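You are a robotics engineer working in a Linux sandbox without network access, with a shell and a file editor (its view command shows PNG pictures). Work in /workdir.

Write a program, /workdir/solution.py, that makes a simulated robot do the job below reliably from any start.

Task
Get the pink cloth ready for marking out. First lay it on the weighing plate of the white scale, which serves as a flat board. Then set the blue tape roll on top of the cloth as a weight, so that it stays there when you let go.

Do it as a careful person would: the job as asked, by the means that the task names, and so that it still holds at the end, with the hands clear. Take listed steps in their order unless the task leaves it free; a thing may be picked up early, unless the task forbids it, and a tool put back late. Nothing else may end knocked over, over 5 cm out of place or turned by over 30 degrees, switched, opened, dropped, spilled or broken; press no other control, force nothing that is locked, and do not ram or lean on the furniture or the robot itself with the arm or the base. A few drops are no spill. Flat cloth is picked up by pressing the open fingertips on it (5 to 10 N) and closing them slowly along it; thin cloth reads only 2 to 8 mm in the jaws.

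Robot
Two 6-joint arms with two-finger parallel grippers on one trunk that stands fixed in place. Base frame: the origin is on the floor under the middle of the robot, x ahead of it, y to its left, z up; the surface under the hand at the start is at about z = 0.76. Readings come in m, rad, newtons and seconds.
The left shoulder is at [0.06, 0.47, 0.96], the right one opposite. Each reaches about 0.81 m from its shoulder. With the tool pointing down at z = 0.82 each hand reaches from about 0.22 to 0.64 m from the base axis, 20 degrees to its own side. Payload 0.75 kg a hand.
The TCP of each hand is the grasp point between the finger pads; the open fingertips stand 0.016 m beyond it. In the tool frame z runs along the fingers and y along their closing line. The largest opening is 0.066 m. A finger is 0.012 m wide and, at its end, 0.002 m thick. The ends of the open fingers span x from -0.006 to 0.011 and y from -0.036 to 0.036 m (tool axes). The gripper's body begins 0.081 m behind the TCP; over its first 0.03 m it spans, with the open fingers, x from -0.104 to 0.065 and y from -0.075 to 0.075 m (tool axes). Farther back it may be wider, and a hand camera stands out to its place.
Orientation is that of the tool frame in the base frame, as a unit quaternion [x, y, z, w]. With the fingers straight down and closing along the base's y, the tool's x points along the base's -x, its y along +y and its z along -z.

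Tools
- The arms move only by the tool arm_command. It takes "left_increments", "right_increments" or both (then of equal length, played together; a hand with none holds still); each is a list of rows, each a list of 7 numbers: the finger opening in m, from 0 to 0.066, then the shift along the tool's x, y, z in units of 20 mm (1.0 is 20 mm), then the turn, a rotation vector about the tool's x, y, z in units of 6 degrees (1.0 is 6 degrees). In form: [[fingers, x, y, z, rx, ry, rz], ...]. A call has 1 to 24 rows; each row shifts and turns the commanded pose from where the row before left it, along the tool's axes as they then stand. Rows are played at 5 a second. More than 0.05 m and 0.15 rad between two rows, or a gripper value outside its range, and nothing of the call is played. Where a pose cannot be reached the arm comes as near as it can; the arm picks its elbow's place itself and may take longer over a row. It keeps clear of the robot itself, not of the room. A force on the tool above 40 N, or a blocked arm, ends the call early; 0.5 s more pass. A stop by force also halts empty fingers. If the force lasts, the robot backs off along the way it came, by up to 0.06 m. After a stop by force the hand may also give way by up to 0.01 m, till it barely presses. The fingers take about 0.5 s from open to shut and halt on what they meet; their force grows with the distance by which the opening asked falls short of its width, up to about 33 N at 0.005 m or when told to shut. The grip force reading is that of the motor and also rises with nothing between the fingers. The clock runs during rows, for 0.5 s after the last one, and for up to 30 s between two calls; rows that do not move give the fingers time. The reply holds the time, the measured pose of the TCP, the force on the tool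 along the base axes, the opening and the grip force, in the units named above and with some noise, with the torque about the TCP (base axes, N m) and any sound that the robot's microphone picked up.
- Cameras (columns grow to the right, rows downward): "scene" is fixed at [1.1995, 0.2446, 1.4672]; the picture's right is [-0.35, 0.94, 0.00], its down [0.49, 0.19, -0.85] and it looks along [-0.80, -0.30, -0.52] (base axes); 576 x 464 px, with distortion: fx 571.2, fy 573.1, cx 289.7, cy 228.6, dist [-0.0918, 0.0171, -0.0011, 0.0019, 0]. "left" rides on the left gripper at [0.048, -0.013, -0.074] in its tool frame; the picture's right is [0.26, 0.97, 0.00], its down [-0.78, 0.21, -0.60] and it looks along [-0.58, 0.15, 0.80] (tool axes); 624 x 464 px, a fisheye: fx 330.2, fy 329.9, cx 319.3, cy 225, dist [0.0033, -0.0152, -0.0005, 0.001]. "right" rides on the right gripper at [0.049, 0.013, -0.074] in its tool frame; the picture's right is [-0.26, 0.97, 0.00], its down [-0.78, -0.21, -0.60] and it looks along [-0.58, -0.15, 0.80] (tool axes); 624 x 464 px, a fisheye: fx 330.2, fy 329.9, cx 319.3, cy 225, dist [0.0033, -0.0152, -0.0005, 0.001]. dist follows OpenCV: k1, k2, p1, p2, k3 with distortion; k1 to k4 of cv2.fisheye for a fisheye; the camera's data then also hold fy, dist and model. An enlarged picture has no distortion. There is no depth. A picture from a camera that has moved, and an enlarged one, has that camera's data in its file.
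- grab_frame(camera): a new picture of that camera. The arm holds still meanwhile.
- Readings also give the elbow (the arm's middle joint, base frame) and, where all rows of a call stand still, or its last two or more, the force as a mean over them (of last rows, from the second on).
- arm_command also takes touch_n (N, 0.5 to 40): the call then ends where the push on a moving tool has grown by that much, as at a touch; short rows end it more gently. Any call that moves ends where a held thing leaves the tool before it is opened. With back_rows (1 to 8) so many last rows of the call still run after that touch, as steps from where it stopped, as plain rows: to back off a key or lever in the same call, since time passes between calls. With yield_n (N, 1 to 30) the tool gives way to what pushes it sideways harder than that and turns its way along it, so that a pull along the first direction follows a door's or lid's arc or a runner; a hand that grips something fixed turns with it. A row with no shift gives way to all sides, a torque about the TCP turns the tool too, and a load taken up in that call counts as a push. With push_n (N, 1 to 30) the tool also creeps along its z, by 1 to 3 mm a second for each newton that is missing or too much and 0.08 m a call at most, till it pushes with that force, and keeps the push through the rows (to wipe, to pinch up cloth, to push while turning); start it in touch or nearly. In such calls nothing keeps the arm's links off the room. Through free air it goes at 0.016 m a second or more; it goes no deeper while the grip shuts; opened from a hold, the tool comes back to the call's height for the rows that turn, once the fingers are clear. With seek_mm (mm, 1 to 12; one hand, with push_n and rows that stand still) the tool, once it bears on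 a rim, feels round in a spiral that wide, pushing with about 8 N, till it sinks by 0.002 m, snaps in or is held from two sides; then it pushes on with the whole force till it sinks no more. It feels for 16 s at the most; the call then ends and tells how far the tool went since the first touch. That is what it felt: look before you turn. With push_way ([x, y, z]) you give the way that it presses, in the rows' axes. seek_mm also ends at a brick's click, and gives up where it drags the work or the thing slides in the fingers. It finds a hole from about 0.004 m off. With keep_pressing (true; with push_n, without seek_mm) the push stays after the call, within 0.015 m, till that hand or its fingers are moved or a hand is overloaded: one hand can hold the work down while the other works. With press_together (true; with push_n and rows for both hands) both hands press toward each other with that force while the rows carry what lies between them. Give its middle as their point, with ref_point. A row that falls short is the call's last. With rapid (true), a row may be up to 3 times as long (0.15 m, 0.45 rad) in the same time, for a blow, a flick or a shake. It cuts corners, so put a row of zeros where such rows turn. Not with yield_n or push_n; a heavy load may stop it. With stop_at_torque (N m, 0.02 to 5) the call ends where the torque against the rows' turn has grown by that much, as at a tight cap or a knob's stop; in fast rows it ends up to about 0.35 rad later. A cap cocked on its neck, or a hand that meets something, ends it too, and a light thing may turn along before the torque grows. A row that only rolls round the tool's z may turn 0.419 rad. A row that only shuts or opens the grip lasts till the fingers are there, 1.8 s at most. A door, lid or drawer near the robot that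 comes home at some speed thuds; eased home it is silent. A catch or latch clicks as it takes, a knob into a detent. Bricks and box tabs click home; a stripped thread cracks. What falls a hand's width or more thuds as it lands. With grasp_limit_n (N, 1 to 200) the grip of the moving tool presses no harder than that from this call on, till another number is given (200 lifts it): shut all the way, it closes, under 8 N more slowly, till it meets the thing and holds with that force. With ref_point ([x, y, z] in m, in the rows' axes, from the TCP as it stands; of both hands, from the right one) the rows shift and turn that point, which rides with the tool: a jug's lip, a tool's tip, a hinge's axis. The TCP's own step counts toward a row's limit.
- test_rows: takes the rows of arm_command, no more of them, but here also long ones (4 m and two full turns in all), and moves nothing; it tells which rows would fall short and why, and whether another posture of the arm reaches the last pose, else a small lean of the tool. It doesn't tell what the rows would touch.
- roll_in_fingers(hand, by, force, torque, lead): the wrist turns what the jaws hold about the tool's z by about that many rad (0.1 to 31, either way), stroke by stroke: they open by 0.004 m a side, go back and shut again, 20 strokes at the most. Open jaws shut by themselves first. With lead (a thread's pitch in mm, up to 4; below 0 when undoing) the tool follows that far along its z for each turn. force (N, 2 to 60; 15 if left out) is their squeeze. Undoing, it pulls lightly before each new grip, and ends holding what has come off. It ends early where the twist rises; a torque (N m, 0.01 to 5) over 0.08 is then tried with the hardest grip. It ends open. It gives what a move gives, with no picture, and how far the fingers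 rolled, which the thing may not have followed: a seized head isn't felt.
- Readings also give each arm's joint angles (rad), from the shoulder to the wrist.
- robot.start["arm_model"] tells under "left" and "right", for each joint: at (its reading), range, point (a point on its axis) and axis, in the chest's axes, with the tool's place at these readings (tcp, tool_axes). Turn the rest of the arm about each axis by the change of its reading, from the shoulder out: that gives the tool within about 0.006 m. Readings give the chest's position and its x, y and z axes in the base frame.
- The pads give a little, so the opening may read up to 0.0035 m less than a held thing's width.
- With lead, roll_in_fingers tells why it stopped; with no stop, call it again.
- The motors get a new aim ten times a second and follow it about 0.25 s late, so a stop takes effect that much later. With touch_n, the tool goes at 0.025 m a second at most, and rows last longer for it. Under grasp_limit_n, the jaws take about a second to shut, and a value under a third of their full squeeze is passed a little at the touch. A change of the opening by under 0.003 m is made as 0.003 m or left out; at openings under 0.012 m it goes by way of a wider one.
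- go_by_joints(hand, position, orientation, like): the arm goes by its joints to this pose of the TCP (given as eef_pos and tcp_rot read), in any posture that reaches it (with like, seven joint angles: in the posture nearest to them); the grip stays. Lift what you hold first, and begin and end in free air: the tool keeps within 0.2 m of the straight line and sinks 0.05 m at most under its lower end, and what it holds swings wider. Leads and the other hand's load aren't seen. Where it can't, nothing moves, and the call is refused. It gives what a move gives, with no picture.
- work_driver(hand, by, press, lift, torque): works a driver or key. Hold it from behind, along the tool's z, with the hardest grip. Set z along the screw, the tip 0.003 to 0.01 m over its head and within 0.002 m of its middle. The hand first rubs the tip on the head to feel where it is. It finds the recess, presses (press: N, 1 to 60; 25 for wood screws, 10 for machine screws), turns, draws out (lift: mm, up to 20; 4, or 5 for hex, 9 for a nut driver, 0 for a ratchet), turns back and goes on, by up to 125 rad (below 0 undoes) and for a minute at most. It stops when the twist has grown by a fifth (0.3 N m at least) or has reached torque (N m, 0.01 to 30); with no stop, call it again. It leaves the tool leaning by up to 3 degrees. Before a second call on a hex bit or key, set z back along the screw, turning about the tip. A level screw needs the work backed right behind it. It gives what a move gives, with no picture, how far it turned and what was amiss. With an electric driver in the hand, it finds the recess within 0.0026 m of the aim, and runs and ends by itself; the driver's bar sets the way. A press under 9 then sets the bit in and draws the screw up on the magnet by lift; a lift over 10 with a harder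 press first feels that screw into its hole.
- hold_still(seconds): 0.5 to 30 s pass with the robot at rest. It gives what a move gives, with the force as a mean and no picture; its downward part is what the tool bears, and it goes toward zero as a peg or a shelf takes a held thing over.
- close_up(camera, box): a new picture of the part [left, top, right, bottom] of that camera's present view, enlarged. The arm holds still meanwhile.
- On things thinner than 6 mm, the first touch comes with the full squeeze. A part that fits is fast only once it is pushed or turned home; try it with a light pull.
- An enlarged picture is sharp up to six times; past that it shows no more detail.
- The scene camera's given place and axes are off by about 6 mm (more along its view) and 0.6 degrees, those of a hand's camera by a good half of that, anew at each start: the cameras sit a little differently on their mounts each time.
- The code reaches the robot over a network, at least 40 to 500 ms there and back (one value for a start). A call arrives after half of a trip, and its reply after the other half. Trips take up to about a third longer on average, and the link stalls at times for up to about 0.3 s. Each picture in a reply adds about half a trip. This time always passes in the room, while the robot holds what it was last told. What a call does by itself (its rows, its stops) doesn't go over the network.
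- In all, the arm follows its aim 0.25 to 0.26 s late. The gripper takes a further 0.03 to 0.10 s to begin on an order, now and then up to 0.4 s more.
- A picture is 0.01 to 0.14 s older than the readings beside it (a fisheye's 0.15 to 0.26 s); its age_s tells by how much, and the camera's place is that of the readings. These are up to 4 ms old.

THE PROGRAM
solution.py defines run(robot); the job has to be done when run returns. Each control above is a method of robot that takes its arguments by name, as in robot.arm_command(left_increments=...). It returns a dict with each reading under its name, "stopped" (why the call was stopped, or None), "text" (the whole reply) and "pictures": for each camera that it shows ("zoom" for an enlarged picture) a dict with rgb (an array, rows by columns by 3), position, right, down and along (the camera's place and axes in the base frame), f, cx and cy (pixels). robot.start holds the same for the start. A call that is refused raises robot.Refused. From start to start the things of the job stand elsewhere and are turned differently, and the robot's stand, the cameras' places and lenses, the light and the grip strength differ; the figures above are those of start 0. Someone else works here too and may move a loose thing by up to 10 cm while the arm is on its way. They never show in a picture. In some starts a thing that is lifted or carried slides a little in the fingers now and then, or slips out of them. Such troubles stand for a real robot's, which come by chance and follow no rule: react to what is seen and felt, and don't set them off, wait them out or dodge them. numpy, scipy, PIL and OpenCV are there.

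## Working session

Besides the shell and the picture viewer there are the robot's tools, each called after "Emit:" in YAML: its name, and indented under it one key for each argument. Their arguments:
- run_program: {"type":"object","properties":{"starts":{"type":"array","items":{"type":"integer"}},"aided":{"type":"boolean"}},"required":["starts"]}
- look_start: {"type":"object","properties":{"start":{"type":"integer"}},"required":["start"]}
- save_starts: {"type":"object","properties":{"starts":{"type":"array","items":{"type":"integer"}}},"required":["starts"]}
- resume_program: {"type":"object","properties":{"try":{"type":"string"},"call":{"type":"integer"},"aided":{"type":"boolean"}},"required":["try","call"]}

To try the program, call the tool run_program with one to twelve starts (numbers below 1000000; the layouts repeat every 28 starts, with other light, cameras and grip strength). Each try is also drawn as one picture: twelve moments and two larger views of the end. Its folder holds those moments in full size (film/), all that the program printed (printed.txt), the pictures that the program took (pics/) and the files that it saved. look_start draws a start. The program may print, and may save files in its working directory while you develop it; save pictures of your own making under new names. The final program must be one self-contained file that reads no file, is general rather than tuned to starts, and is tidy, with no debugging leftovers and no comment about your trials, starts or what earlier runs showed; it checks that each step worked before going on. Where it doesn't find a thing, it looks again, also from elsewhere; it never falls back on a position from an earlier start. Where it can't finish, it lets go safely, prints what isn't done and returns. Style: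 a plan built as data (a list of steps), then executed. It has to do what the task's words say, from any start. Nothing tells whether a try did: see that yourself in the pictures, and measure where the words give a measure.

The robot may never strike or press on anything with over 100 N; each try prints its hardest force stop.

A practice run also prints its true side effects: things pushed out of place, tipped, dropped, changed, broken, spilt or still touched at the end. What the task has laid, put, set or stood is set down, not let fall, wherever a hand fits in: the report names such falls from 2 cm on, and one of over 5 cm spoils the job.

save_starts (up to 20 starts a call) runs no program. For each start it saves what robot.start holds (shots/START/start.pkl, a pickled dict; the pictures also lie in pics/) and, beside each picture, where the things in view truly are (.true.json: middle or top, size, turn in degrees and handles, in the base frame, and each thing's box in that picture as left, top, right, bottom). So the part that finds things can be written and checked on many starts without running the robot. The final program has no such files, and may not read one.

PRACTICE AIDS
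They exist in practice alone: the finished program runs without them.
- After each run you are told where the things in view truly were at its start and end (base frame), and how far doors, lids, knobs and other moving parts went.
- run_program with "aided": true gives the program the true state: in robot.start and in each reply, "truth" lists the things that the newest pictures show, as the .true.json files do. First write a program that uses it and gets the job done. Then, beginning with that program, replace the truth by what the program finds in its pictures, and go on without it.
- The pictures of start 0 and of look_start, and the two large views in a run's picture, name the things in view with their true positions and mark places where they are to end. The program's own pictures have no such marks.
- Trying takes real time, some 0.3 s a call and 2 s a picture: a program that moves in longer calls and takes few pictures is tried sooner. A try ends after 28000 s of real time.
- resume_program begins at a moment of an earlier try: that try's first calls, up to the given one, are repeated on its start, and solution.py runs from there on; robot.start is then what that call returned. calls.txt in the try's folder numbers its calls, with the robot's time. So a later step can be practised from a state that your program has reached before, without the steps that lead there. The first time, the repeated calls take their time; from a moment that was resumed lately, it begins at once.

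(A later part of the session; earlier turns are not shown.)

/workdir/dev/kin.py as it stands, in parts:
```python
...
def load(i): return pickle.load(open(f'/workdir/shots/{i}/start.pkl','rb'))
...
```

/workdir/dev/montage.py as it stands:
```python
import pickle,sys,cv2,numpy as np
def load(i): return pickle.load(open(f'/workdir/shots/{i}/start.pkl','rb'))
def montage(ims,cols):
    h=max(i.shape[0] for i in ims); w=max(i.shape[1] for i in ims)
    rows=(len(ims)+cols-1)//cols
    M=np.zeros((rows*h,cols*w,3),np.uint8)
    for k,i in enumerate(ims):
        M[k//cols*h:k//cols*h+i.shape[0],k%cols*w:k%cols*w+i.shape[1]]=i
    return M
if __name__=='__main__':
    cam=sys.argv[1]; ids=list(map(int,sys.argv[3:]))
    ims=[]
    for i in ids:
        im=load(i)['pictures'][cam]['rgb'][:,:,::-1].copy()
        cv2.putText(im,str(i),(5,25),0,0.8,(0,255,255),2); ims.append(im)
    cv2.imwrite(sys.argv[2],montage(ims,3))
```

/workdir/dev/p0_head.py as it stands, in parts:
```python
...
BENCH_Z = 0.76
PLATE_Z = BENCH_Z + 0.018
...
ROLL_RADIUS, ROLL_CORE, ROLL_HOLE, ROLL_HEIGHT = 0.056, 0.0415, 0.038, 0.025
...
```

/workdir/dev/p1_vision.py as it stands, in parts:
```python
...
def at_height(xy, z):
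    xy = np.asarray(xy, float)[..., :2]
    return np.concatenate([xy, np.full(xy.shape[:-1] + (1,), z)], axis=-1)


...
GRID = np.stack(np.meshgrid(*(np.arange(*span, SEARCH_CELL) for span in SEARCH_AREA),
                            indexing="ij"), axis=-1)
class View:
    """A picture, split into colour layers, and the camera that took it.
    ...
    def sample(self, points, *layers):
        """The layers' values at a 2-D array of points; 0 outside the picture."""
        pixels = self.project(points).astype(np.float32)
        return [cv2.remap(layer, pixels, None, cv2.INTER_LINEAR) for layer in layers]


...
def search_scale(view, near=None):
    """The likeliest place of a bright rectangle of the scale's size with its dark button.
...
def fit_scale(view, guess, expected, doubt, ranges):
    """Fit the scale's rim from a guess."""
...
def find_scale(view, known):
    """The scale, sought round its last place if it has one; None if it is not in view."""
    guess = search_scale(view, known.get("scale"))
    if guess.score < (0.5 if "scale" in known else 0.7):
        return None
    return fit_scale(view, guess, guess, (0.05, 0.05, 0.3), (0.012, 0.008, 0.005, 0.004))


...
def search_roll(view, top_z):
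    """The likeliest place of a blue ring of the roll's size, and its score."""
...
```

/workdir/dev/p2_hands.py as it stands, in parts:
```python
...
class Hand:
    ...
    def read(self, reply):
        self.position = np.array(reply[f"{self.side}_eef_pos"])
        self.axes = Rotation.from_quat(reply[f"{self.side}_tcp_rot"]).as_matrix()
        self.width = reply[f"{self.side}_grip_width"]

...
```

```bash
cd /workdir && ls runs/ && cat dev/show.py dev/summ.py && nproc && cat > dev/dbg1.py <<'EOF'
import sys,pickle,numpy as np,cv2
sys.path.insert(0,'/workdir')
src=''.join(open(f'/workdir/dev/{p}.py').read() for p in ('p0_head','p1_vision'))
exec(src)
np.set_printoptions(precision=4,suppress=True,linewidth=200)
ims=[]
for spec in sys.argv[1:]:
    run,idx=spec.split(':')
    log=pickle.load(open(f'/workdir/runs/{run}/log.pkl','rb'))
    tag,cam,pic,T,tcp=log[int(idx)]
    v=View(pic,tcp)
    for z in (BENCH_Z+ROLL_HEIGHT,PLATE_Z+.005+ROLL_HEIGHT):
        print(spec,tag,cam,z,search_roll(v,z),T['masking tape']['centre'] if T else None)
    a=pic['rgb'][...,::-1].copy()
    b=np.dstack([v.blue*255,v.seen*100,v.pink*255]).astype(np.uint8)
    blue,seen=v.sample(at_height(GRID,BENCH_Z+ROLL_HEIGHT),v.blue,v.seen)
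    g=np.dstack([blue*255,seen*100,0*seen]).astype(np.uint8)[::-1,::-1]
    g=cv2.resize(g,None,fx=464/g.shape[0],fy=464/g.shape[0],interpolation=cv2.INTER_NEAREST)[:464,150:800]
    ims.append(np.hstack([a,b,g]))
cv2.imwrite('/workdir/viz/a.png',np.vstack(ims))
EOF
python3 dev/dbg1.py 011_start23:6 011_start13:6
```

```text
003_start0
004_start0
005_start0
006_start0
006_start1
006_start27
007_start0
007_start12
007_start2
008_start12
008_start2
009_start0
009_start12
009_start2
010_start12
011_start0
011_start13
011_start16
011_start2
011_start23
011_start4
011_start5
011_start9
import sys,pickle,cv2,numpy as np; sys.path.insert(0,'/workdir/dev')
from montage import montage
# usage: show.py cols scale run:idx,idx ...
ims=[]; sc=float(sys.argv[2])
for a in sys.argv[3:]:
    d,sel=a.split(':'); L=pickle.load(open(f'/workdir/runs/{d}/log.pkl','rb'))
    idx=[int(i) for i in sel.split(',')] if sel[0].isdigit() else [i for i,l in enumerate(L) if l[0]==sel][:4]
    for i in idx:
        tag,cam,p,T,tcp=L[i]; im=cv2.resize(p['rgb'][:,:,::-1],None,fx=sc,fy=sc,interpolation=cv2.INTER_AREA)
        cv2.putText(im,f'{d} {i} {tag} {cam}',(5,18),0,0.5,(0,255,255),1); ims.append(im)
cv2.imwrite('/workdir/viz/a.png',montage(ims,int(sys.argv[1])))
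import sys,re,glob
for d in sys.argv[1:]:
    L=open(d+'/trace.txt').read().split('\n'); print('==',d)
    fm=0
    for l in L:
        m=re.search(r'F=\[(.*?)\]',l)
        if m:
            f=sum(float(x)**2 for x in m.group(1).split(','))**.5
            if f>fm: fm=f; where=l.split()[0]
        if l.startswith('>>> Set') or l.startswith('>>> Not') or l.startswith('>>> The'): print('  ',l[:170])
        if l.startswith('GRIP'): print('  ',re.sub(r' +',' ',l)[:75])
        if l.startswith('  est'): est=re.sub(r' +',' ',l); n=1
        if l.startswith('  TRUE'):
            l=re.sub(r' +',' ',l)
            if abs(float(re.search(r'plate \[ ?(\S+) (\S+)',l).group(2)))<60: print('    ',est,'|',l[:l.index('corners')])
    print('   maxF %.0f in %s'%(fm,where))
2
011_start23:6 reach_for left 0.785 (array([ 0.288, -0.048]), np.float32(0.52473104)) [0.285, -0.055, 0.772]
011_start23:6 reach_for left 0.808 (array([0.243, 0.039]), np.float32(0.014798071)) [0.285, -0.055, 0.772]
011_start13:6 reach_for left 0.785 (array([ 0.318, -0.039]), np.float32(0.42276198)) [0.32, -0.054, 0.772]
011_start13:6 reach_for left 0.808 (array([0.246, 0.018]), np.float32(0.006079928)) [0.32, -0.054, 0.772]
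```

View /workdir/viz/a.png

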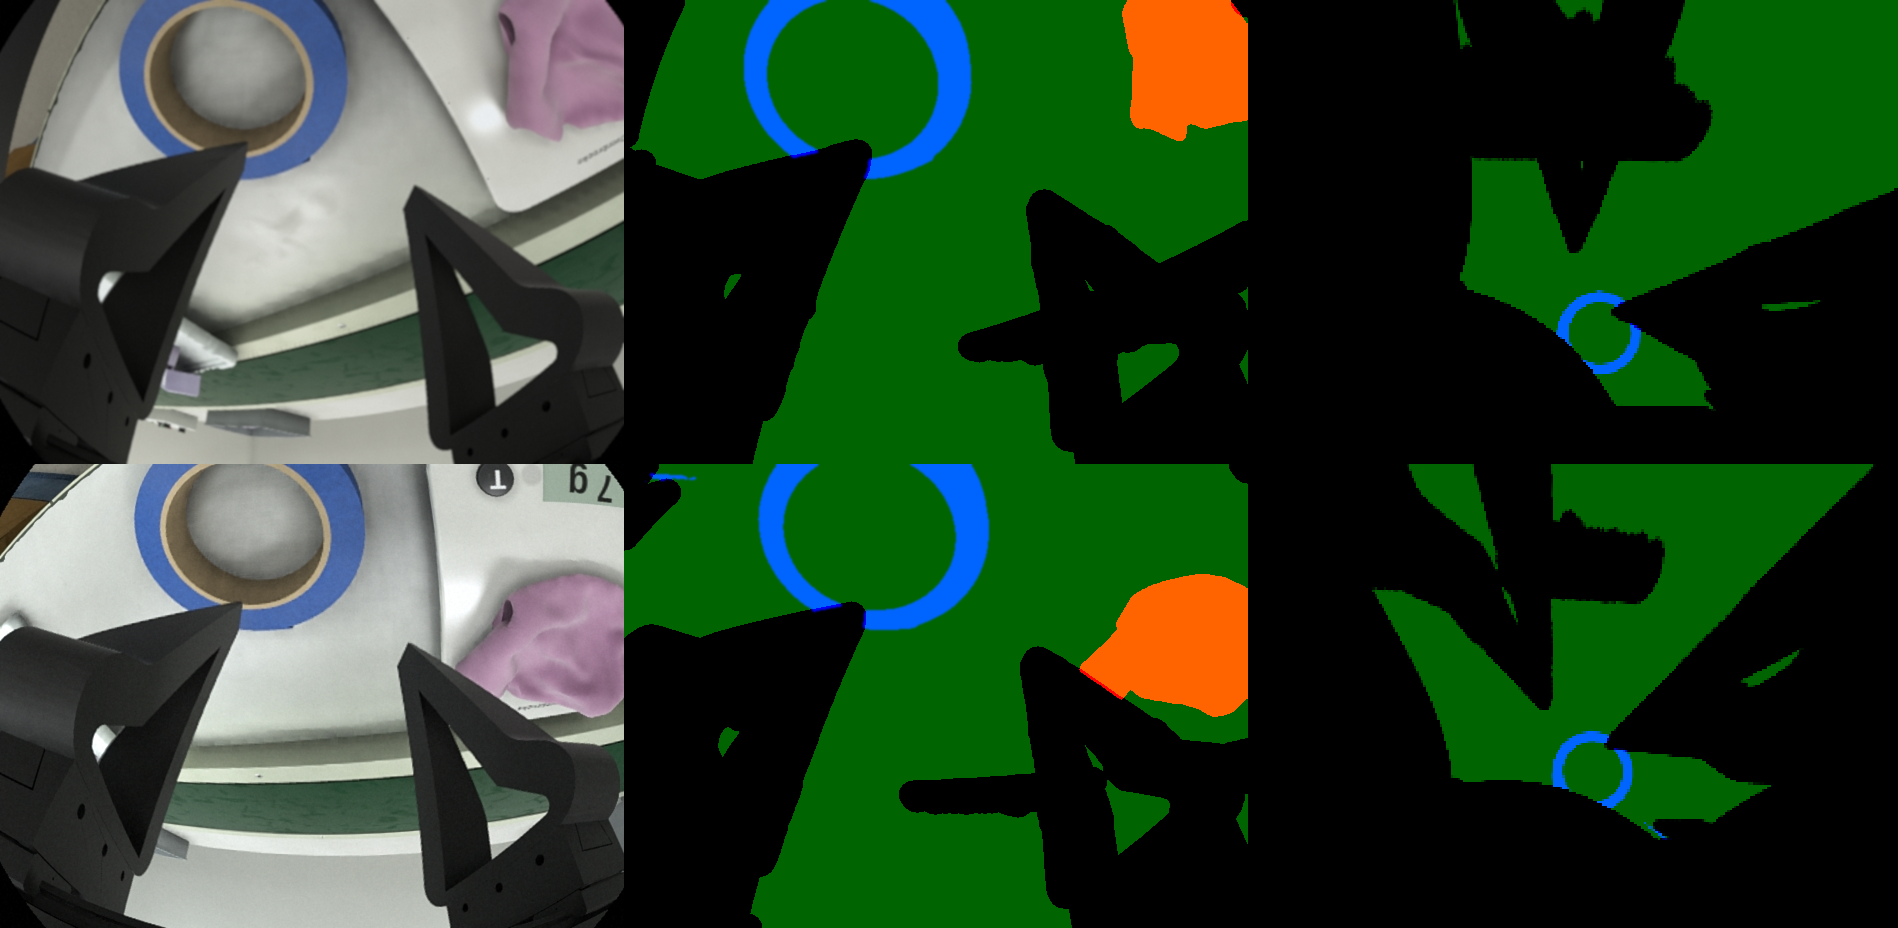

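```bash
cd /workdir && python3 - <<'EOF'
import pickle
L=pickle.load(open('runs/011_start9/log.pkl','rb'))
print([(i,l[0],l[1]) for i,l in enumerate(L)])
EOF
grep -n "see scene scale" runs/011_*/trace.txt | awk -F: '{print $1,$3}' | sed 's/runs.011_//; s/.trace.txt//' | grep -v start23; python3 dev/show.py 3 1 011_start9:follow_scale 011_start2:follow_scale 011_start13:follow_scale
```

```text
[(0, 'survey', 'scene'), (1, 'survey', 'left'), (2, 'reach_for', 'left'), (3, 'follow_scale', 'scene'), (4, 'survey', 'scene'), (5, 'survey', 'left'), (6, 'reach_for', 'right'), (7, 'follow_scale', 'scene'), (8, 'survey', 'scene'), (9, 'survey', 'left'), (10, 'reach_for', 'left'), (11, 'follow_scale', 'scene'), (12, 'survey', 'scene'), (13, 'survey', 'left')]
start0     see scene scale [-9.1 -2.4] s=1.11 [0. 0. 0.] [ 0.   0.2 -0. ]
start0     see scene scale [-8.2 -2. ] s=0.74 [0. 0. 0.] [ 0.1  0.2 -0. ]
start0     see scene scale [-8.9 -2.5] s=1.08 [0. 0. 0.] [ 0.   0.2 -0. ]
start0     see scene scale [-5.1 -2.2] s=0.85 [ 0. -0.  1.] [0.  0.1 0. ]
start0     see scene scale [-8.1 -2. ] s=1.03 [ 0.  0. -0.] [0.1 0.2 0. ]
start13     see scene scale [ 6.  -4.8] s=1.18 [ 0.  0. -2.] [ 0.   0.2 -0. ]
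start13     see scene scale [ 7.4 -4.5] s=0.68 [ 0.  0. -1.] [ 0.   0.1 -0. ]
start13     see scene scale [ 6.  -4.9] s=1.17 [ 0.  0. -2.] [ 0.   0.2 -0. ]
start13     see scene scale [ 8.  -5.6] s=0.86 [ 0.  0. -2.] [-0.   0.1 -0. ]
start13     see scene scale [ 6.3 -4.8] s=1.13 [ 0.  0. -2.] [ 0.   0.2 -0. ]
start16     see scene scale [-3.6  3.3] s=0.92 [ 0. -0.  0.] [-0.  0. -0.]
start16     see scene scale [-4.5  2.9] s=0.76 [-0.  0. -0.] [-0.  0.  0.]
start16     see scene scale [-4.5  2.5] s=0.84 [ 0.  0. -0.] [-0.1  0.  -0. ]
start16     see scene scale [-5.3  2.4] s=0.70 [ 0.  0. -0.] [-0.1  0.  -0. ]
start16     see scene scale [-4.   2.9] s=0.80 [0. 0. 0.] [-0.  0. -0.]
start2     see scene scale [ 8.9 -3.3] s=0.96 [0. 0. 2.] [-0.1  0.1 -0. ]
start2     see scene scale - [0. 0. 0.] [0. 0. 0.]
start2     see scene scale [ 9.  -2.8] s=0.95 [0. 0. 1.] [-0.1  0.1 -0. ]
start2     see scene scale - [0. 0. 0.] [0. 0. 0.]
start2     see scene scale [ 8.8 -2.5] s=0.94 [0. 0. 1.] [-0.1  0.1 -0. ]
start4     see scene scale [-9.5  6.5] s=1.10 [0. 0. 2.] [-0.3  0.3 -0. ]
start4     see scene scale [-8.9  7.8] s=0.94 [ 0. -0.  1.] [-0.2  0.2 -0. ]
start4     see scene scale [-9.3  7. ] s=1.04 [0. 0. 2.] [-0.3  0.2 -0. ]
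start4     see scene scale [-9.1  8.4] s=0.90 [ 0. -0.  1.] [-0.1  0.2 -0. ]
start4     see scene scale [-9.   7.7] s=0.99 [ 0. -0.  2.] [-0.2  0.2 -0. ]
start5     see scene scale [ 5.1 -1.8] s=1.03 [-0. -0. -2.] [ 0.1 -0.1  0. ]
start5     see scene scale [ 5.5 -1.9] s=0.71 [-0. -0. -2.] [ 0.1 -0.2  0. ]
start5     see scene scale [ 5.  -1.5] s=0.98 [-0. -0. -2.] [ 0.1 -0.1  0. ]
start5     see scene scale [ 4.3 -2.4] s=0.66 [-0. -0. -1.] [ 0.1 -0.1 -0. ]
start5     see scene scale [ 4.9 -1.5] s=0.97 [-0. -0. -2.] [ 0.1 -0.1  0. ]
start9     see scene scale [ 2.1 -6.4] s=1.06 [-0.  0. -2.] [-0.  -0.1  0. ]
start9     see scene scale [ 2.8 -7.5] s=0.95 [ 0.  0. -2.] [-0.1 -0.2 -0. ]
start9     see scene scale [ 2.3 -7.2] s=0.96 [-0.  0. -2.] [-0.1 -0.1  0. ]
start9     see scene scale [-11.2  31.6] s=0.84 [ 0. -0.  9.] [ 0.9  0.6 -0. ]
start9     see scene scale [ 2.5 -7.4] s=0.95 [-0.  0. -2.] [-0.1 -0.1  0. ]
start9     see scene scale [ 3.  -8.3] s=0.91 [-0.  0. -2.] [-0.1 -0.2  0. ]
start9     see scene scale [ 2.4 -7.5] s=0.94 [-0.  0. -2.] [-0.1 -0.1  0. ]
```

View /workdir/viz/a.png

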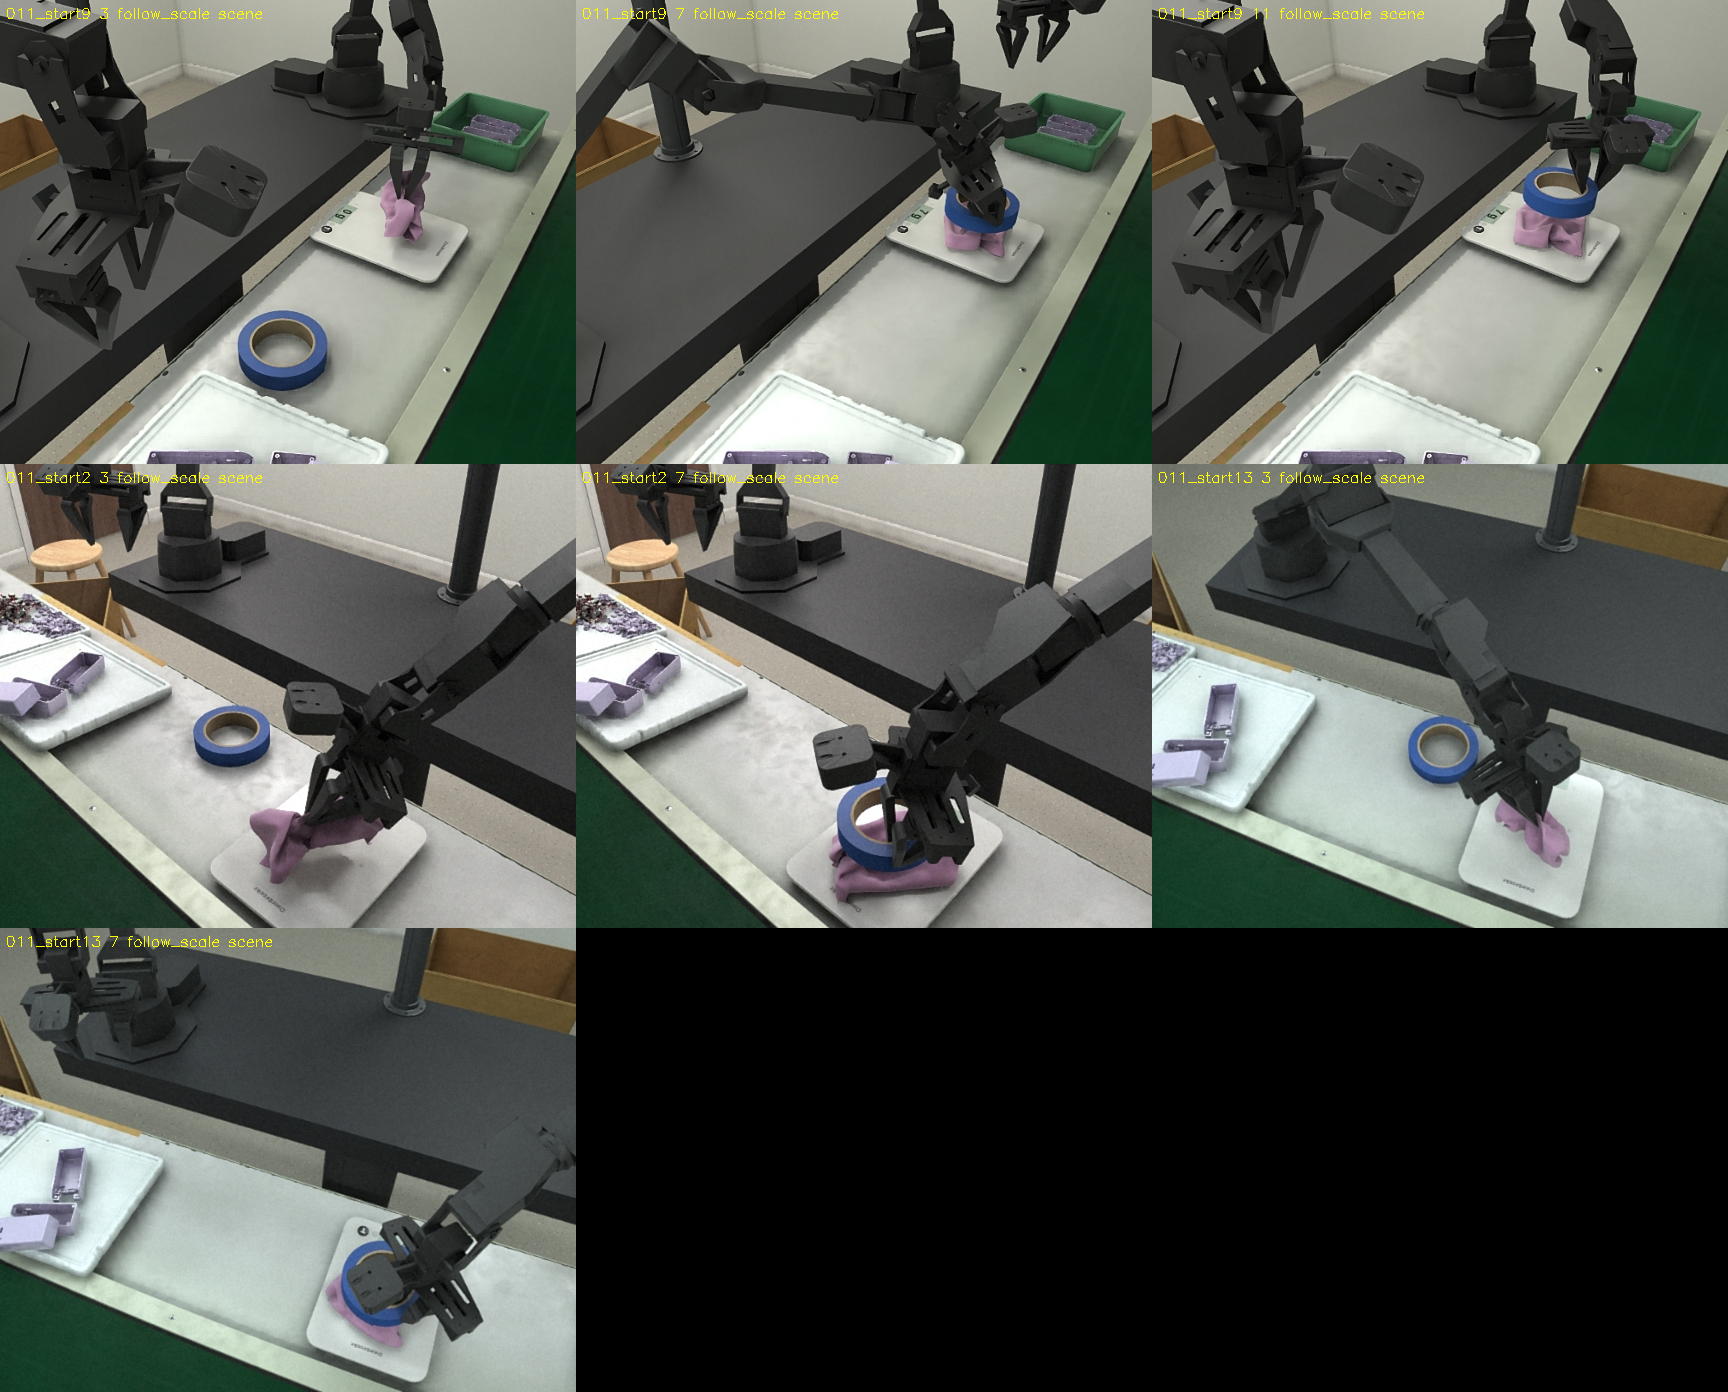

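```bash
cd /workdir && cat > dev/dbg2.py <<'EOF'
import sys,pickle,numpy as np,cv2
exec(''.join(open(f'/workdir/dev/{p}.py').read() for p in ('p0_head','p1_vision')))
np.set_printoptions(precision=4,suppress=True,linewidth=200)
log=pickle.load(open(f'/workdir/runs/011_start9/log.pkl','rb'))
v0=View(log[4][2]); s0=find_scale(v0,{}); print(s0)
v=View(log[7][2]); g=search_scale(v,s0); print('search',g)
for r in ((0.012,),(0.012,0.008),(0.012,0.008,0.005,0.004),(0.008,0.005,0.004),(0.005,0.004)):
    v.error=np.zeros(6); print(r,fit_scale(v,g,g,(0.05,0.05,0.3),r),v.error)
EOF
python3 dev/dbg2.py
```

```text
Scale(middle=array([0.3143, 0.1329]), yaw=np.float64(-0.0017705886945959288), score=np.float32(0.96535635))
search Scale(middle=array([0.315, 0.135]), yaw=np.float64(-0.0017705886945959288), score=np.float32(0.83740455))
(0.012,) Scale(middle=array([0.3015, 0.1646]), yaw=np.float64(-0.012216697605002018), score=np.float32(0.83740455)) [ 0.0001 -0.0003  0.008   0.0111  0.0121 -0.    ]
(0.012, 0.008) Scale(middle=array([0.3002, 0.169 ]), yaw=np.float64(-0.006991590034809162), score=np.float32(0.83740455)) [ 0.0001 -0.0003  0.0092  0.0133  0.0126 -0.    ]
(0.012, 0.008, 0.005, 0.004) Scale(middle=array([0.3006, 0.1716]), yaw=np.float64(-0.00721423474146212), score=np.float32(0.83740455)) [ 0.0001 -0.0004  0.0091  0.016   0.0107 -0.    ]
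(0.008, 0.005, 0.004) Scale(middle=array([0.3006, 0.1711]), yaw=np.float64(-0.006854710838102313), score=np.float32(0.83740455)) [ 0.0001 -0.0004  0.0089  0.0158  0.011  -0.    ]
(0.005, 0.004) Scale(middle=array([0.3132, 0.1359]), yaw=np.float64(-0.001540949411254413), score=np.float32(0.83740455)) [ 0.     -0.     -0.0008 -0.0003 -0.0006 -0.    ]
```

```bash
cd /workdir && for s in 0 2 4 5 9 13 16; do echo "== $s"; grep "TRUE" runs/011_start$s/trace.txt | sed -n '1p;$p' | tr -s ' '; done; python3 - <<'EOF'
import pickle,json
L=pickle.load(open('runs/011_start9/log.pkl','rb'))
for i in (0,-1):
    T=L[i][3]
    for n in ('pink cloth','masking tape','kitchen scale','kitchen scale pan'): print(json.dumps(T[n]))
EOF
ls runs/011_start9 runs/011_start9/film; python3 dev/show.py 3 1 011_start9:13 011_start0:9 011_start2:9 011_start4:9 011_start5:9 011_start13:9
```

```text
== 0
 TRUE cloth-plate [ 63. -213. 0.] open 0.31 roll-cloth [-152. -71. -6.] tilt 0 corners [[117.0, -210.0, -18.0], [55.0, -144.0, -17.0], [4.0, -237.0, -2.0], [54.0, -283.0, -14.0]]
 TRUE cloth-plate [ 1. -4. 4.] open 0.4 roll-cloth [-5. -3. 12.] tilt 1 corners [[66.0, 26.0, 3.0], [-30.0, 76.0, 12.0], [-48.0, -54.0, 1.0], [11.0, -83.0, 7.0]]
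== 2
 TRUE cloth-plate [ 63. -202. 0.] open 0.31 roll-cloth [-162. -33. -6.] tilt 0 corners [[117.0, -199.0, -18.0], [55.0, -133.0, -17.0], [4.0, -226.0, -2.0], [54.0, -272.0, -14.0]]
 TRUE cloth-plate [-8. -2. 6.] open 0.4 roll-cloth [16. 0. 11.] tilt 2 corners [[74.0, -6.0, 6.0], [-20.0, 80.0, 11.0], [-86.0, 2.0, 5.0], [17.0, -71.0, 7.0]]
== 4
 TRUE cloth-plate [ 48. -191. 0.] open 0.31 roll-cloth [-136. -48. -6.] tilt 0 corners [[102.0, -188.0, -18.0], [40.0, -122.0, -17.0], [-11.0, -215.0, -2.0], [39.0, -261.0, -14.0]]
 TRUE cloth-plate [-7. -5. 4.] open 0.4 roll-cloth [10. 16. 13.] tilt 3 corners [[64.0, 21.0, 5.0], [-23.0, 70.0, 1.0], [-64.0, -41.0, 11.0], [2.0, -80.0, 6.0]]
== 5
 TRUE cloth-plate [ 86. -191. 0.] open 0.31 roll-cloth [-174. -110. -6.] tilt 0 corners [[140.0, -188.0, -18.0], [78.0, -122.0, -17.0], [27.0, -215.0, -2.0], [77.0, -261.0, -14.0]]
 TRUE cloth-plate [-7. -4. 5.] open 0.46 roll-cloth [22. 5. 10.] tilt 2 corners [[81.0, -32.0, 8.0], [-5.0, 83.0, 10.0], [-69.0, 25.0, 4.0], [4.0, -77.0, 2.0]]
== 9
 TRUE cloth-plate [ 101. -191. 0.] open 0.31 roll-cloth [-122. -111. -6.] tilt 0 corners [[155.0, -188.0, -18.0], [93.0, -122.0, -17.0], [42.0, -215.0, -2.0], [92.0, -261.0, -14.0]]
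 TRUE cloth-plate [-11. 13. 5.] open 0.43 roll-cloth [ 16. -11. 11.] tilt 2 corners [[63.0, -32.0, 5.0], [25.0, 87.0, 5.0], [-79.0, 59.0, 4.0], [-39.0, -59.0, 7.0]]
== 13
 TRUE cloth-plate [ 63. -219. 0.] open 0.31 roll-cloth [-161. 47. -6.] tilt 0 corners [[117.0, -216.0, -18.0], [55.0, -150.0, -17.0], [4.0, -243.0, -2.0], [54.0, -289.0, -14.0]]
 TRUE cloth-plate [-5. 0. 4.] open 0.41 roll-cloth [12. -7. 12.] tilt 2 corners [[50.0, 53.0, 5.0], [-45.0, 70.0, 5.0], [-49.0, -52.0, 8.0], [30.0, -77.0, 5.0]]
== 16
 TRUE cloth-plate [ 96. -191. 0.] open 0.31 roll-cloth [-180. -83. -6.] tilt 0 corners [[150.0, -188.0, -18.0], [88.0, -122.0, -17.0], [37.0, -215.0, -2.0], [87.0, -261.0, -14.0]]
 TRUE cloth-plate [-4. 4. 4.] open 0.39 roll-cloth [-2. 9. 13.] tilt 1 corners [[53.0, 46.0, 1.0], [-49.0, 76.0, 7.0], [-47.0, -51.0, 9.0], [32.0, -63.0, 1.0]]
{"name": "pink cloth", "centre": [0.431, -0.051, 0.778], "corners": [[0.485, -0.048, 0.76], [0.423, 0.018, 0.761], [0.372, -0.075, 0.776], [0.422, -0.121, 0.764]], "top_z": 0.81, "own_corners": [[0.426, -0.045, 0.761], [0.451, -0.069, 0.761], [0.444, -0.045, 0.761], [0.415, -0.038, 0.761]], "lies_open": 0.31}
{"name": "masking tape", "centre": [0.309, -0.162, 0.772], "size": [0.112, 0.112, 0.025], "yaw": 97.0, "tilt": 0, "foot_top_z": [0.76, 0.785]}
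{"name": "kitchen scale", "centre": [0.312, 0.14, 0.769], "size": [0.17, 0.22, 0.018], "yaw": -90.0, "tilt": 0, "foot_top_z": [0.76, 0.778]}
{"name": "kitchen scale pan", "top": [0.33, 0.14, 0.778], "size": [0.146, 0.14], "yaw": -90.0}
{"name": "pink cloth", "centre": [0.319, 0.153, 0.783], "corners": [[0.393, 0.108, 0.783], [0.355, 0.227, 0.783], [0.251, 0.199, 0.782], [0.291, 0.081, 0.785]], "top_z": 0.802, "own_corners": [[0.322, 0.146, 0.779], [0.326, 0.109, 0.779], [0.314, 0.157, 0.779], [0.298, 0.17, 0.779]], "lies_open": 0.43}
{"name": "masking tape", "centre": [0.335, 0.142, 0.794], "size": [0.112, 0.112, 0.025], "yaw": 75.0, "tilt": 2, "foot_top_z": [0.78, 0.808]}
{"name": "kitchen scale", "centre": [0.312, 0.14, 0.769], "size": [0.17, 0.22, 0.018], "yaw": -90.0, "tilt": 0, "foot_top_z": [0.76, 0.778]}
{"name": "kitchen scale pan", "top": [0.33, 0.14, 0.778], "size": [0.146, 0.14], "yaw": -90.0}
runs/011_start9:
calls.txt
film
film.png
log.pkl
pics
printed.txt
solution.py
trace.txt

runs/011_start9/film:
00_0s.png
01_16s.png
02_34s.png
03_52s.png
04_67s.png
05_83s.png
06_94s.png
07_109s.png
08_133s.png
09_149s.png
10_168s.png
11_186s.png
```

View /workdir/viz/a.png

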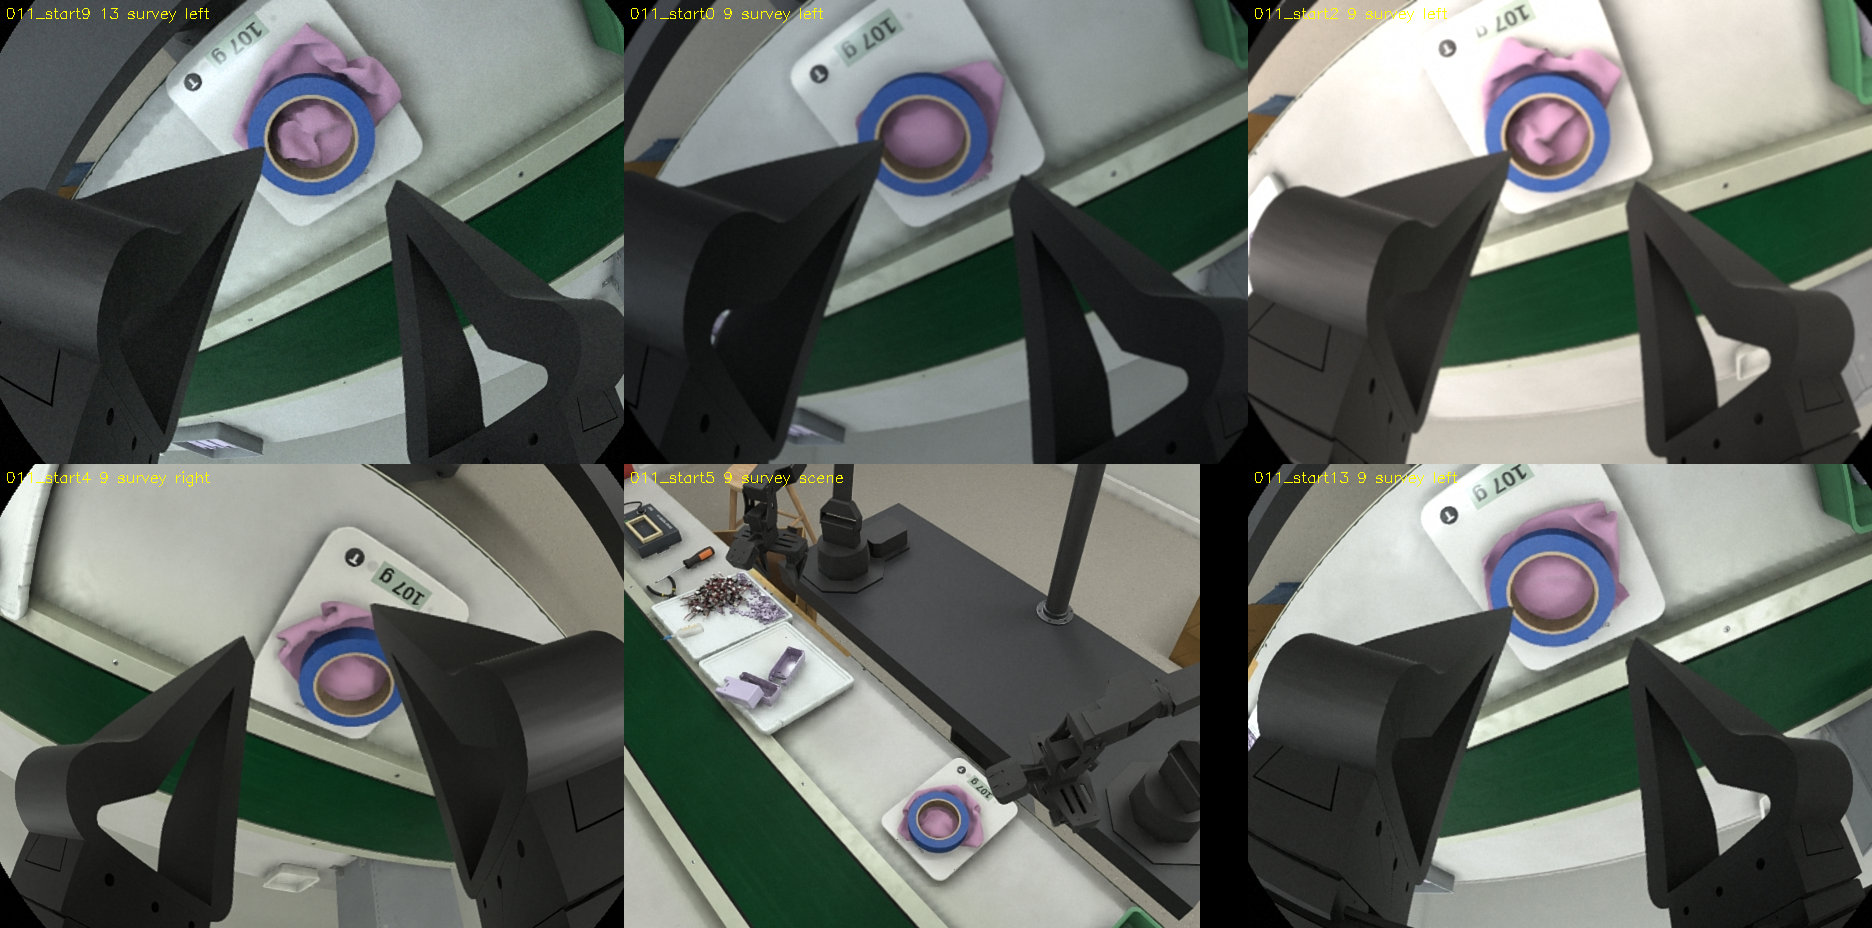

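```bash
cd /workdir && python3 dev/summ.py runs/011_start{0,2,4,5,9,13,16} runs/010_start12; grep -A40 "^  follow_scale\|^  set_down_roll" runs/011_start5/trace.txt | grep "set_down\|see" | tr -s ' ' | head -40;  grep "carry" runs/011_start5/trace.txt | tail -2
```

```text
== runs/011_start0
   GRIP right [36. 42. 59.] 0 4.8 cloth [-1.8 -2.7] s=1.00
      est cloth-plate [ 1. -2.] roll-cloth [ -99. -255.] |  TRUE cloth-plate [-1. -3. 12.] open 0.33 roll-cloth [ -99. -253. -18.] tilt 0 
   GRIP left [ 30. -52. -45.] -0.047 3.2 roll [-2.1 4. ] s=0.74 z=0.785 sl=[-0
      est cloth-plate [ 1. -2.] roll-cloth [-8. -3.] |  TRUE cloth-plate [ 1. -4. 4.] open 0.4 roll-cloth [-5. -3. 12.] tilt 1 
   maxF 36 in draw_cloth_free
== runs/011_start2
   GRIP left [ 36. -51. -41.] 0 4.0 cloth [7. 0.7] s=0.89
      est cloth-plate [-0. 1.] roll-cloth [ -98. -237.] |  TRUE cloth-plate [-1. 1. 13.] open 0.37 roll-cloth [ -98. -236. -19.] tilt 0 
   GRIP left [ 18. -32. -41.] -0.047 1.2 roll [4.1 0. ] s=0.59 z=0.785 sl=[0. 
      est cloth-plate [-0. 1.] roll-cloth [ 3. -4.] |  TRUE cloth-plate [-8. -2. 6.] open 0.4 roll-cloth [16. 0. 11.] tilt 2 
   maxF 36 in draw_cloth_free
== runs/011_start4
   GRIP right [24. 29. 48.] 0 1.8 cloth [-0.2 -6.4] s=0.92
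      est cloth-plate [1. 9.] roll-cloth [ -80. -253.] |  TRUE cloth-plate [-4. 2. 13.] open 0.33 roll-cloth [ -84. -241. -19.] tilt 0 
   GRIP right [24. 48. 24.] 0.047 1.8 roll [ 2.3 -3.3] s=0.50 z=0.785 sl=[-0. 
      est cloth-plate [1. 9.] roll-cloth [ 4. -2.] |  TRUE cloth-plate [-7. -5. 4.] open 0.4 roll-cloth [10. 16. 13.] tilt 3 
   maxF 38 in draw_cloth_free
== runs/011_start5
   GRIP left [ 18. -52. -44.] 0 0.9 cloth [-2.3 6.7] s=1.00
      est cloth-plate [11. -5.] roll-cloth [ -97. -294.] |  TRUE cloth-plate [ 4. -4. 13.] open 0.37 roll-cloth [ -92. -297. -19.] tilt 0 
   GRIP left [ 26. -42. -44.] -0.047 2.0 roll [4.8 3.2] s=0.64 z=0.785 sl=[-0.
      est cloth-plate [11. -5.] roll-cloth [ 2. 14.] |  TRUE cloth-plate [-7. -4. 5.] open 0.46 roll-cloth [22. 5. 10.] tilt 2 
   maxF 31 in draw_cloth_free
== runs/011_start9
   GRIP left [ 30. -55. -71.] 0 2.8 cloth [ 4.3 -6.7] s=1.00
      est cloth-plate [-2. 8.] roll-cloth [ -21. -314.] |  TRUE cloth-plate [-4. 7. 13.] open 0.35 roll-cloth [ -17. -309. -19.] tilt 0 
   GRIP right [34. 63. 46.] 0.047 3.6 roll [-0.9 -2.7] s=0.70 z=0.785 sl=[ 0. 
      est cloth-plate [-2. 8.] roll-cloth [-6. 34.] |  TRUE cloth-plate [-4. 6. 7.] open 0.39 roll-cloth [-5. 34. 9.] tilt 3 
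   GRIP left [ 0. -48. -50.] -0.047 0.0 roll [ 2.2 -0.4] s=0.65 z=0.808 sl=[-0
      est cloth-plate [-2. 8.] roll-cloth [ 6. -5.] |  TRUE cloth-plate [-11. 13. 5.] open 0.43 roll-cloth [ 16. -11. 11.] tilt 2 
   maxF 36 in draw_cloth_free
== runs/011_start13
   GRIP right [36. 41. 58.] 0 5.5 cloth [-0.4 -1.2] s=1.00
      est cloth-plate [ 2. -4.] roll-cloth [ -94. -169.] |  TRUE cloth-plate [ 0. -4. 11.] open 0.35 roll-cloth [ -98. -168. -17.] tilt 0 
   GRIP left [ 12. -31. -44.] -0.047 0.5 roll [8.3 3.5] s=0.42 z=0.785 sl=[-0.
      est cloth-plate [ 2. -4.] roll-cloth [-2. -1.] |  TRUE cloth-plate [-5. 0. 4.] open 0.41 roll-cloth [12. -7. 12.] tilt 2 
   maxF 38 in draw_cloth_free
== runs/011_start16
   GRIP right [24. 46. 73.] 0 1.9 cloth [-3.9 1.2] s=1.00
      est cloth-plate [1. 5.] roll-cloth [ -88. -281.] |  TRUE cloth-plate [-2. 4. 13.] open 0.33 roll-cloth [ -82. -278. -19.] tilt 0 
   GRIP right [24. 98. 41.] 0.047 2.1 roll [-6.7 3. ] s=0.76 z=0.785 sl=[-0. -
      est cloth-plate [1. 5.] roll-cloth [-12. 7.] |  TRUE cloth-plate [-4. 4. 4.] open 0.39 roll-cloth [-2. 9. 13.] tilt 1 
   maxF 35 in draw_cloth_free
== runs/010_start12
   GRIP right [12. 33. 54.] 0 0.5 cloth [0.3 5. ] s=1.00
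      est cloth-plate [12. -4.] roll-cloth [ -93. -191.] |  TRUE cloth-plate [10. -6. 13.] open 0.32 roll-cloth [ -86. -189. -19.] tilt 0 
   GRIP right [10. 47. 29.] 0.047 0.3 roll [-4.1 3.9] s=0.71 z=0.785 sl=[0. 0.
      est cloth-plate [ 5. -21.] roll-cloth [ 7. 18.] |  TRUE cloth-plate [11. -4. 4.] open 0.36 roll-cloth [ 3. 3. 13.] tilt 1 
   maxF 37 in draw_cloth_free
 set_down_roll t=110.6 l p=[0.3888 0.2189 0.8532] lag=[ 1.3 -3. 5. ] F=[2.3, -2.0, 5.6] w=0.0163 
 set_down_roll t=112.2 l p=[0.3881 0.2212 0.8346] lag=[ 1.9 -3.7 6.4] F=[1.8, -3.0, 5.0] w=0.0163 
 set_down_roll t=113.0 l p=[0.388 0.2217 0.8306] lag=[ 1.8 -3.2 6.4] F=[1.7, -1.4, 5.5] w=0.0163 
 set_down_roll t=113.8 l p=[0.3875 0.2218 0.8261] lag=[ 1.3 -3.1 5.9] F=[2.0, -1.2, 5.6] w=0.0163 
 set_down_roll t=114.6 l p=[0.3879 0.2217 0.8216] lag=[ 1.7 -3.2 5.4] F=[0.9, -1.1, 5.6] w=0.0163 
 set_down_roll t=115.4 l p=[0.3877 0.2218 0.8183] lag=[ 1.5 -3.1 6.1] F=[2.2, -1.6, 5.5] w=0.0163 
 set_down_roll t=116.2 l p=[0.3881 0.222 0.8137] lag=[ 1.9 -2.9 5.5] F=[-0.4, -1.0, 4.3] w=0.0163 
 set_down_roll t=117.0 l p=[0.3882 0.2218 0.81 ] lag=[ 2. -3.1 5.8] F=[2.5, -1.4, 5.1] w=0.0163 
 set_down_roll t=118.1 l p=[0.3882 0.2219 0.8068] lag=[ 2. -3. 6.6] F=[1.9, -1.3, 5.6] w=0.0163 
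 set_down_roll t=118.9 l p=[0.3886 0.2217 0.8033] lag=[ 2.4 -3.2 7.1] F=[1.1, -0.7, 6.7] w=0.0163 
 set_down_roll t=119.7 l p=[0.3899 0.2214 0.8012] lag=[ 3.7 -3.5 9. ] F=[0.4, 1.1, 8.5] w=0.0162 
 set_down_roll t=120.7 l p=[0.3914 0.2209 0.8004] lag=[ 5.2 -4. 12.2] F=[-1.4, 2.7, 11.4] w=0.0162 
 set_down_roll t=121.7 l p=[0.39 0.2217 0.7961] lag=[ 3.8 -3.2 7.9] F=[-1.2, 0.6, 4.7] w=0.0281 
 set_down_roll t=122.7 l p=[0.3901 0.2217 0.796 ] lag=[ 3.9 -3.2 7.8] F=[-0.4, 1.4, 6.8] w=0.0399 
 set_down_roll t=126.0 l p=[0.3831 0.227 0.9035] lag=[-3.1 2.1 -8.7] F=[-0.7, 0.5, -8.1] w=0.04 
 set_down_roll t=127.0 l p=[0.3838 0.2264 0.9197] lag=[-2.4 1.5 -9. ] F=[0.3, -0.3, -8.3] w=0.04 
 see scene scale [ 4.9 -1.5] s=0.97 [-0. -0. -2.] [ 0.1 -0.1 0. ]
 see scene cloth [10.4 -1.2] s=1.00 [-0. -0. -2.] [ 0.1 -0.1 0. ]
 see scene roll [ 5.4 -1.2] s=0.79 z=0.810 sl=[-2.6 -3.7] [ 0. 0. -1.] [ 0.1 -0.1 -0. ]
 see left scale [0.8 2. ] s=0.89 [-0. 0. 5.] [-1.2 -1.3 -0. ]
 see left cloth [-3.6 4.3] s=0.92 [ 2. -1. 4.] [-1.3 -1.5 -3.3]
 see left roll [-1. 7.4] s=0.90 z=0.803 sl=[-1.1 -1.2] [ 0. -0. 2.] [-0.2 -0.7 -0.2]
  carry          t=107.8 l p=[0.383  0.1831 0.8526] lag=[-1.5 -1.1 -8.6] F=[9.7, -10.2, -5.8] w=0.0163 
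  carry          t=109.0 l p=[0.3852 0.2199 0.8523] lag=[-2.3 -2.  -7.5] F=[11.0, -8.3, -5.1] w=0.0163 
```

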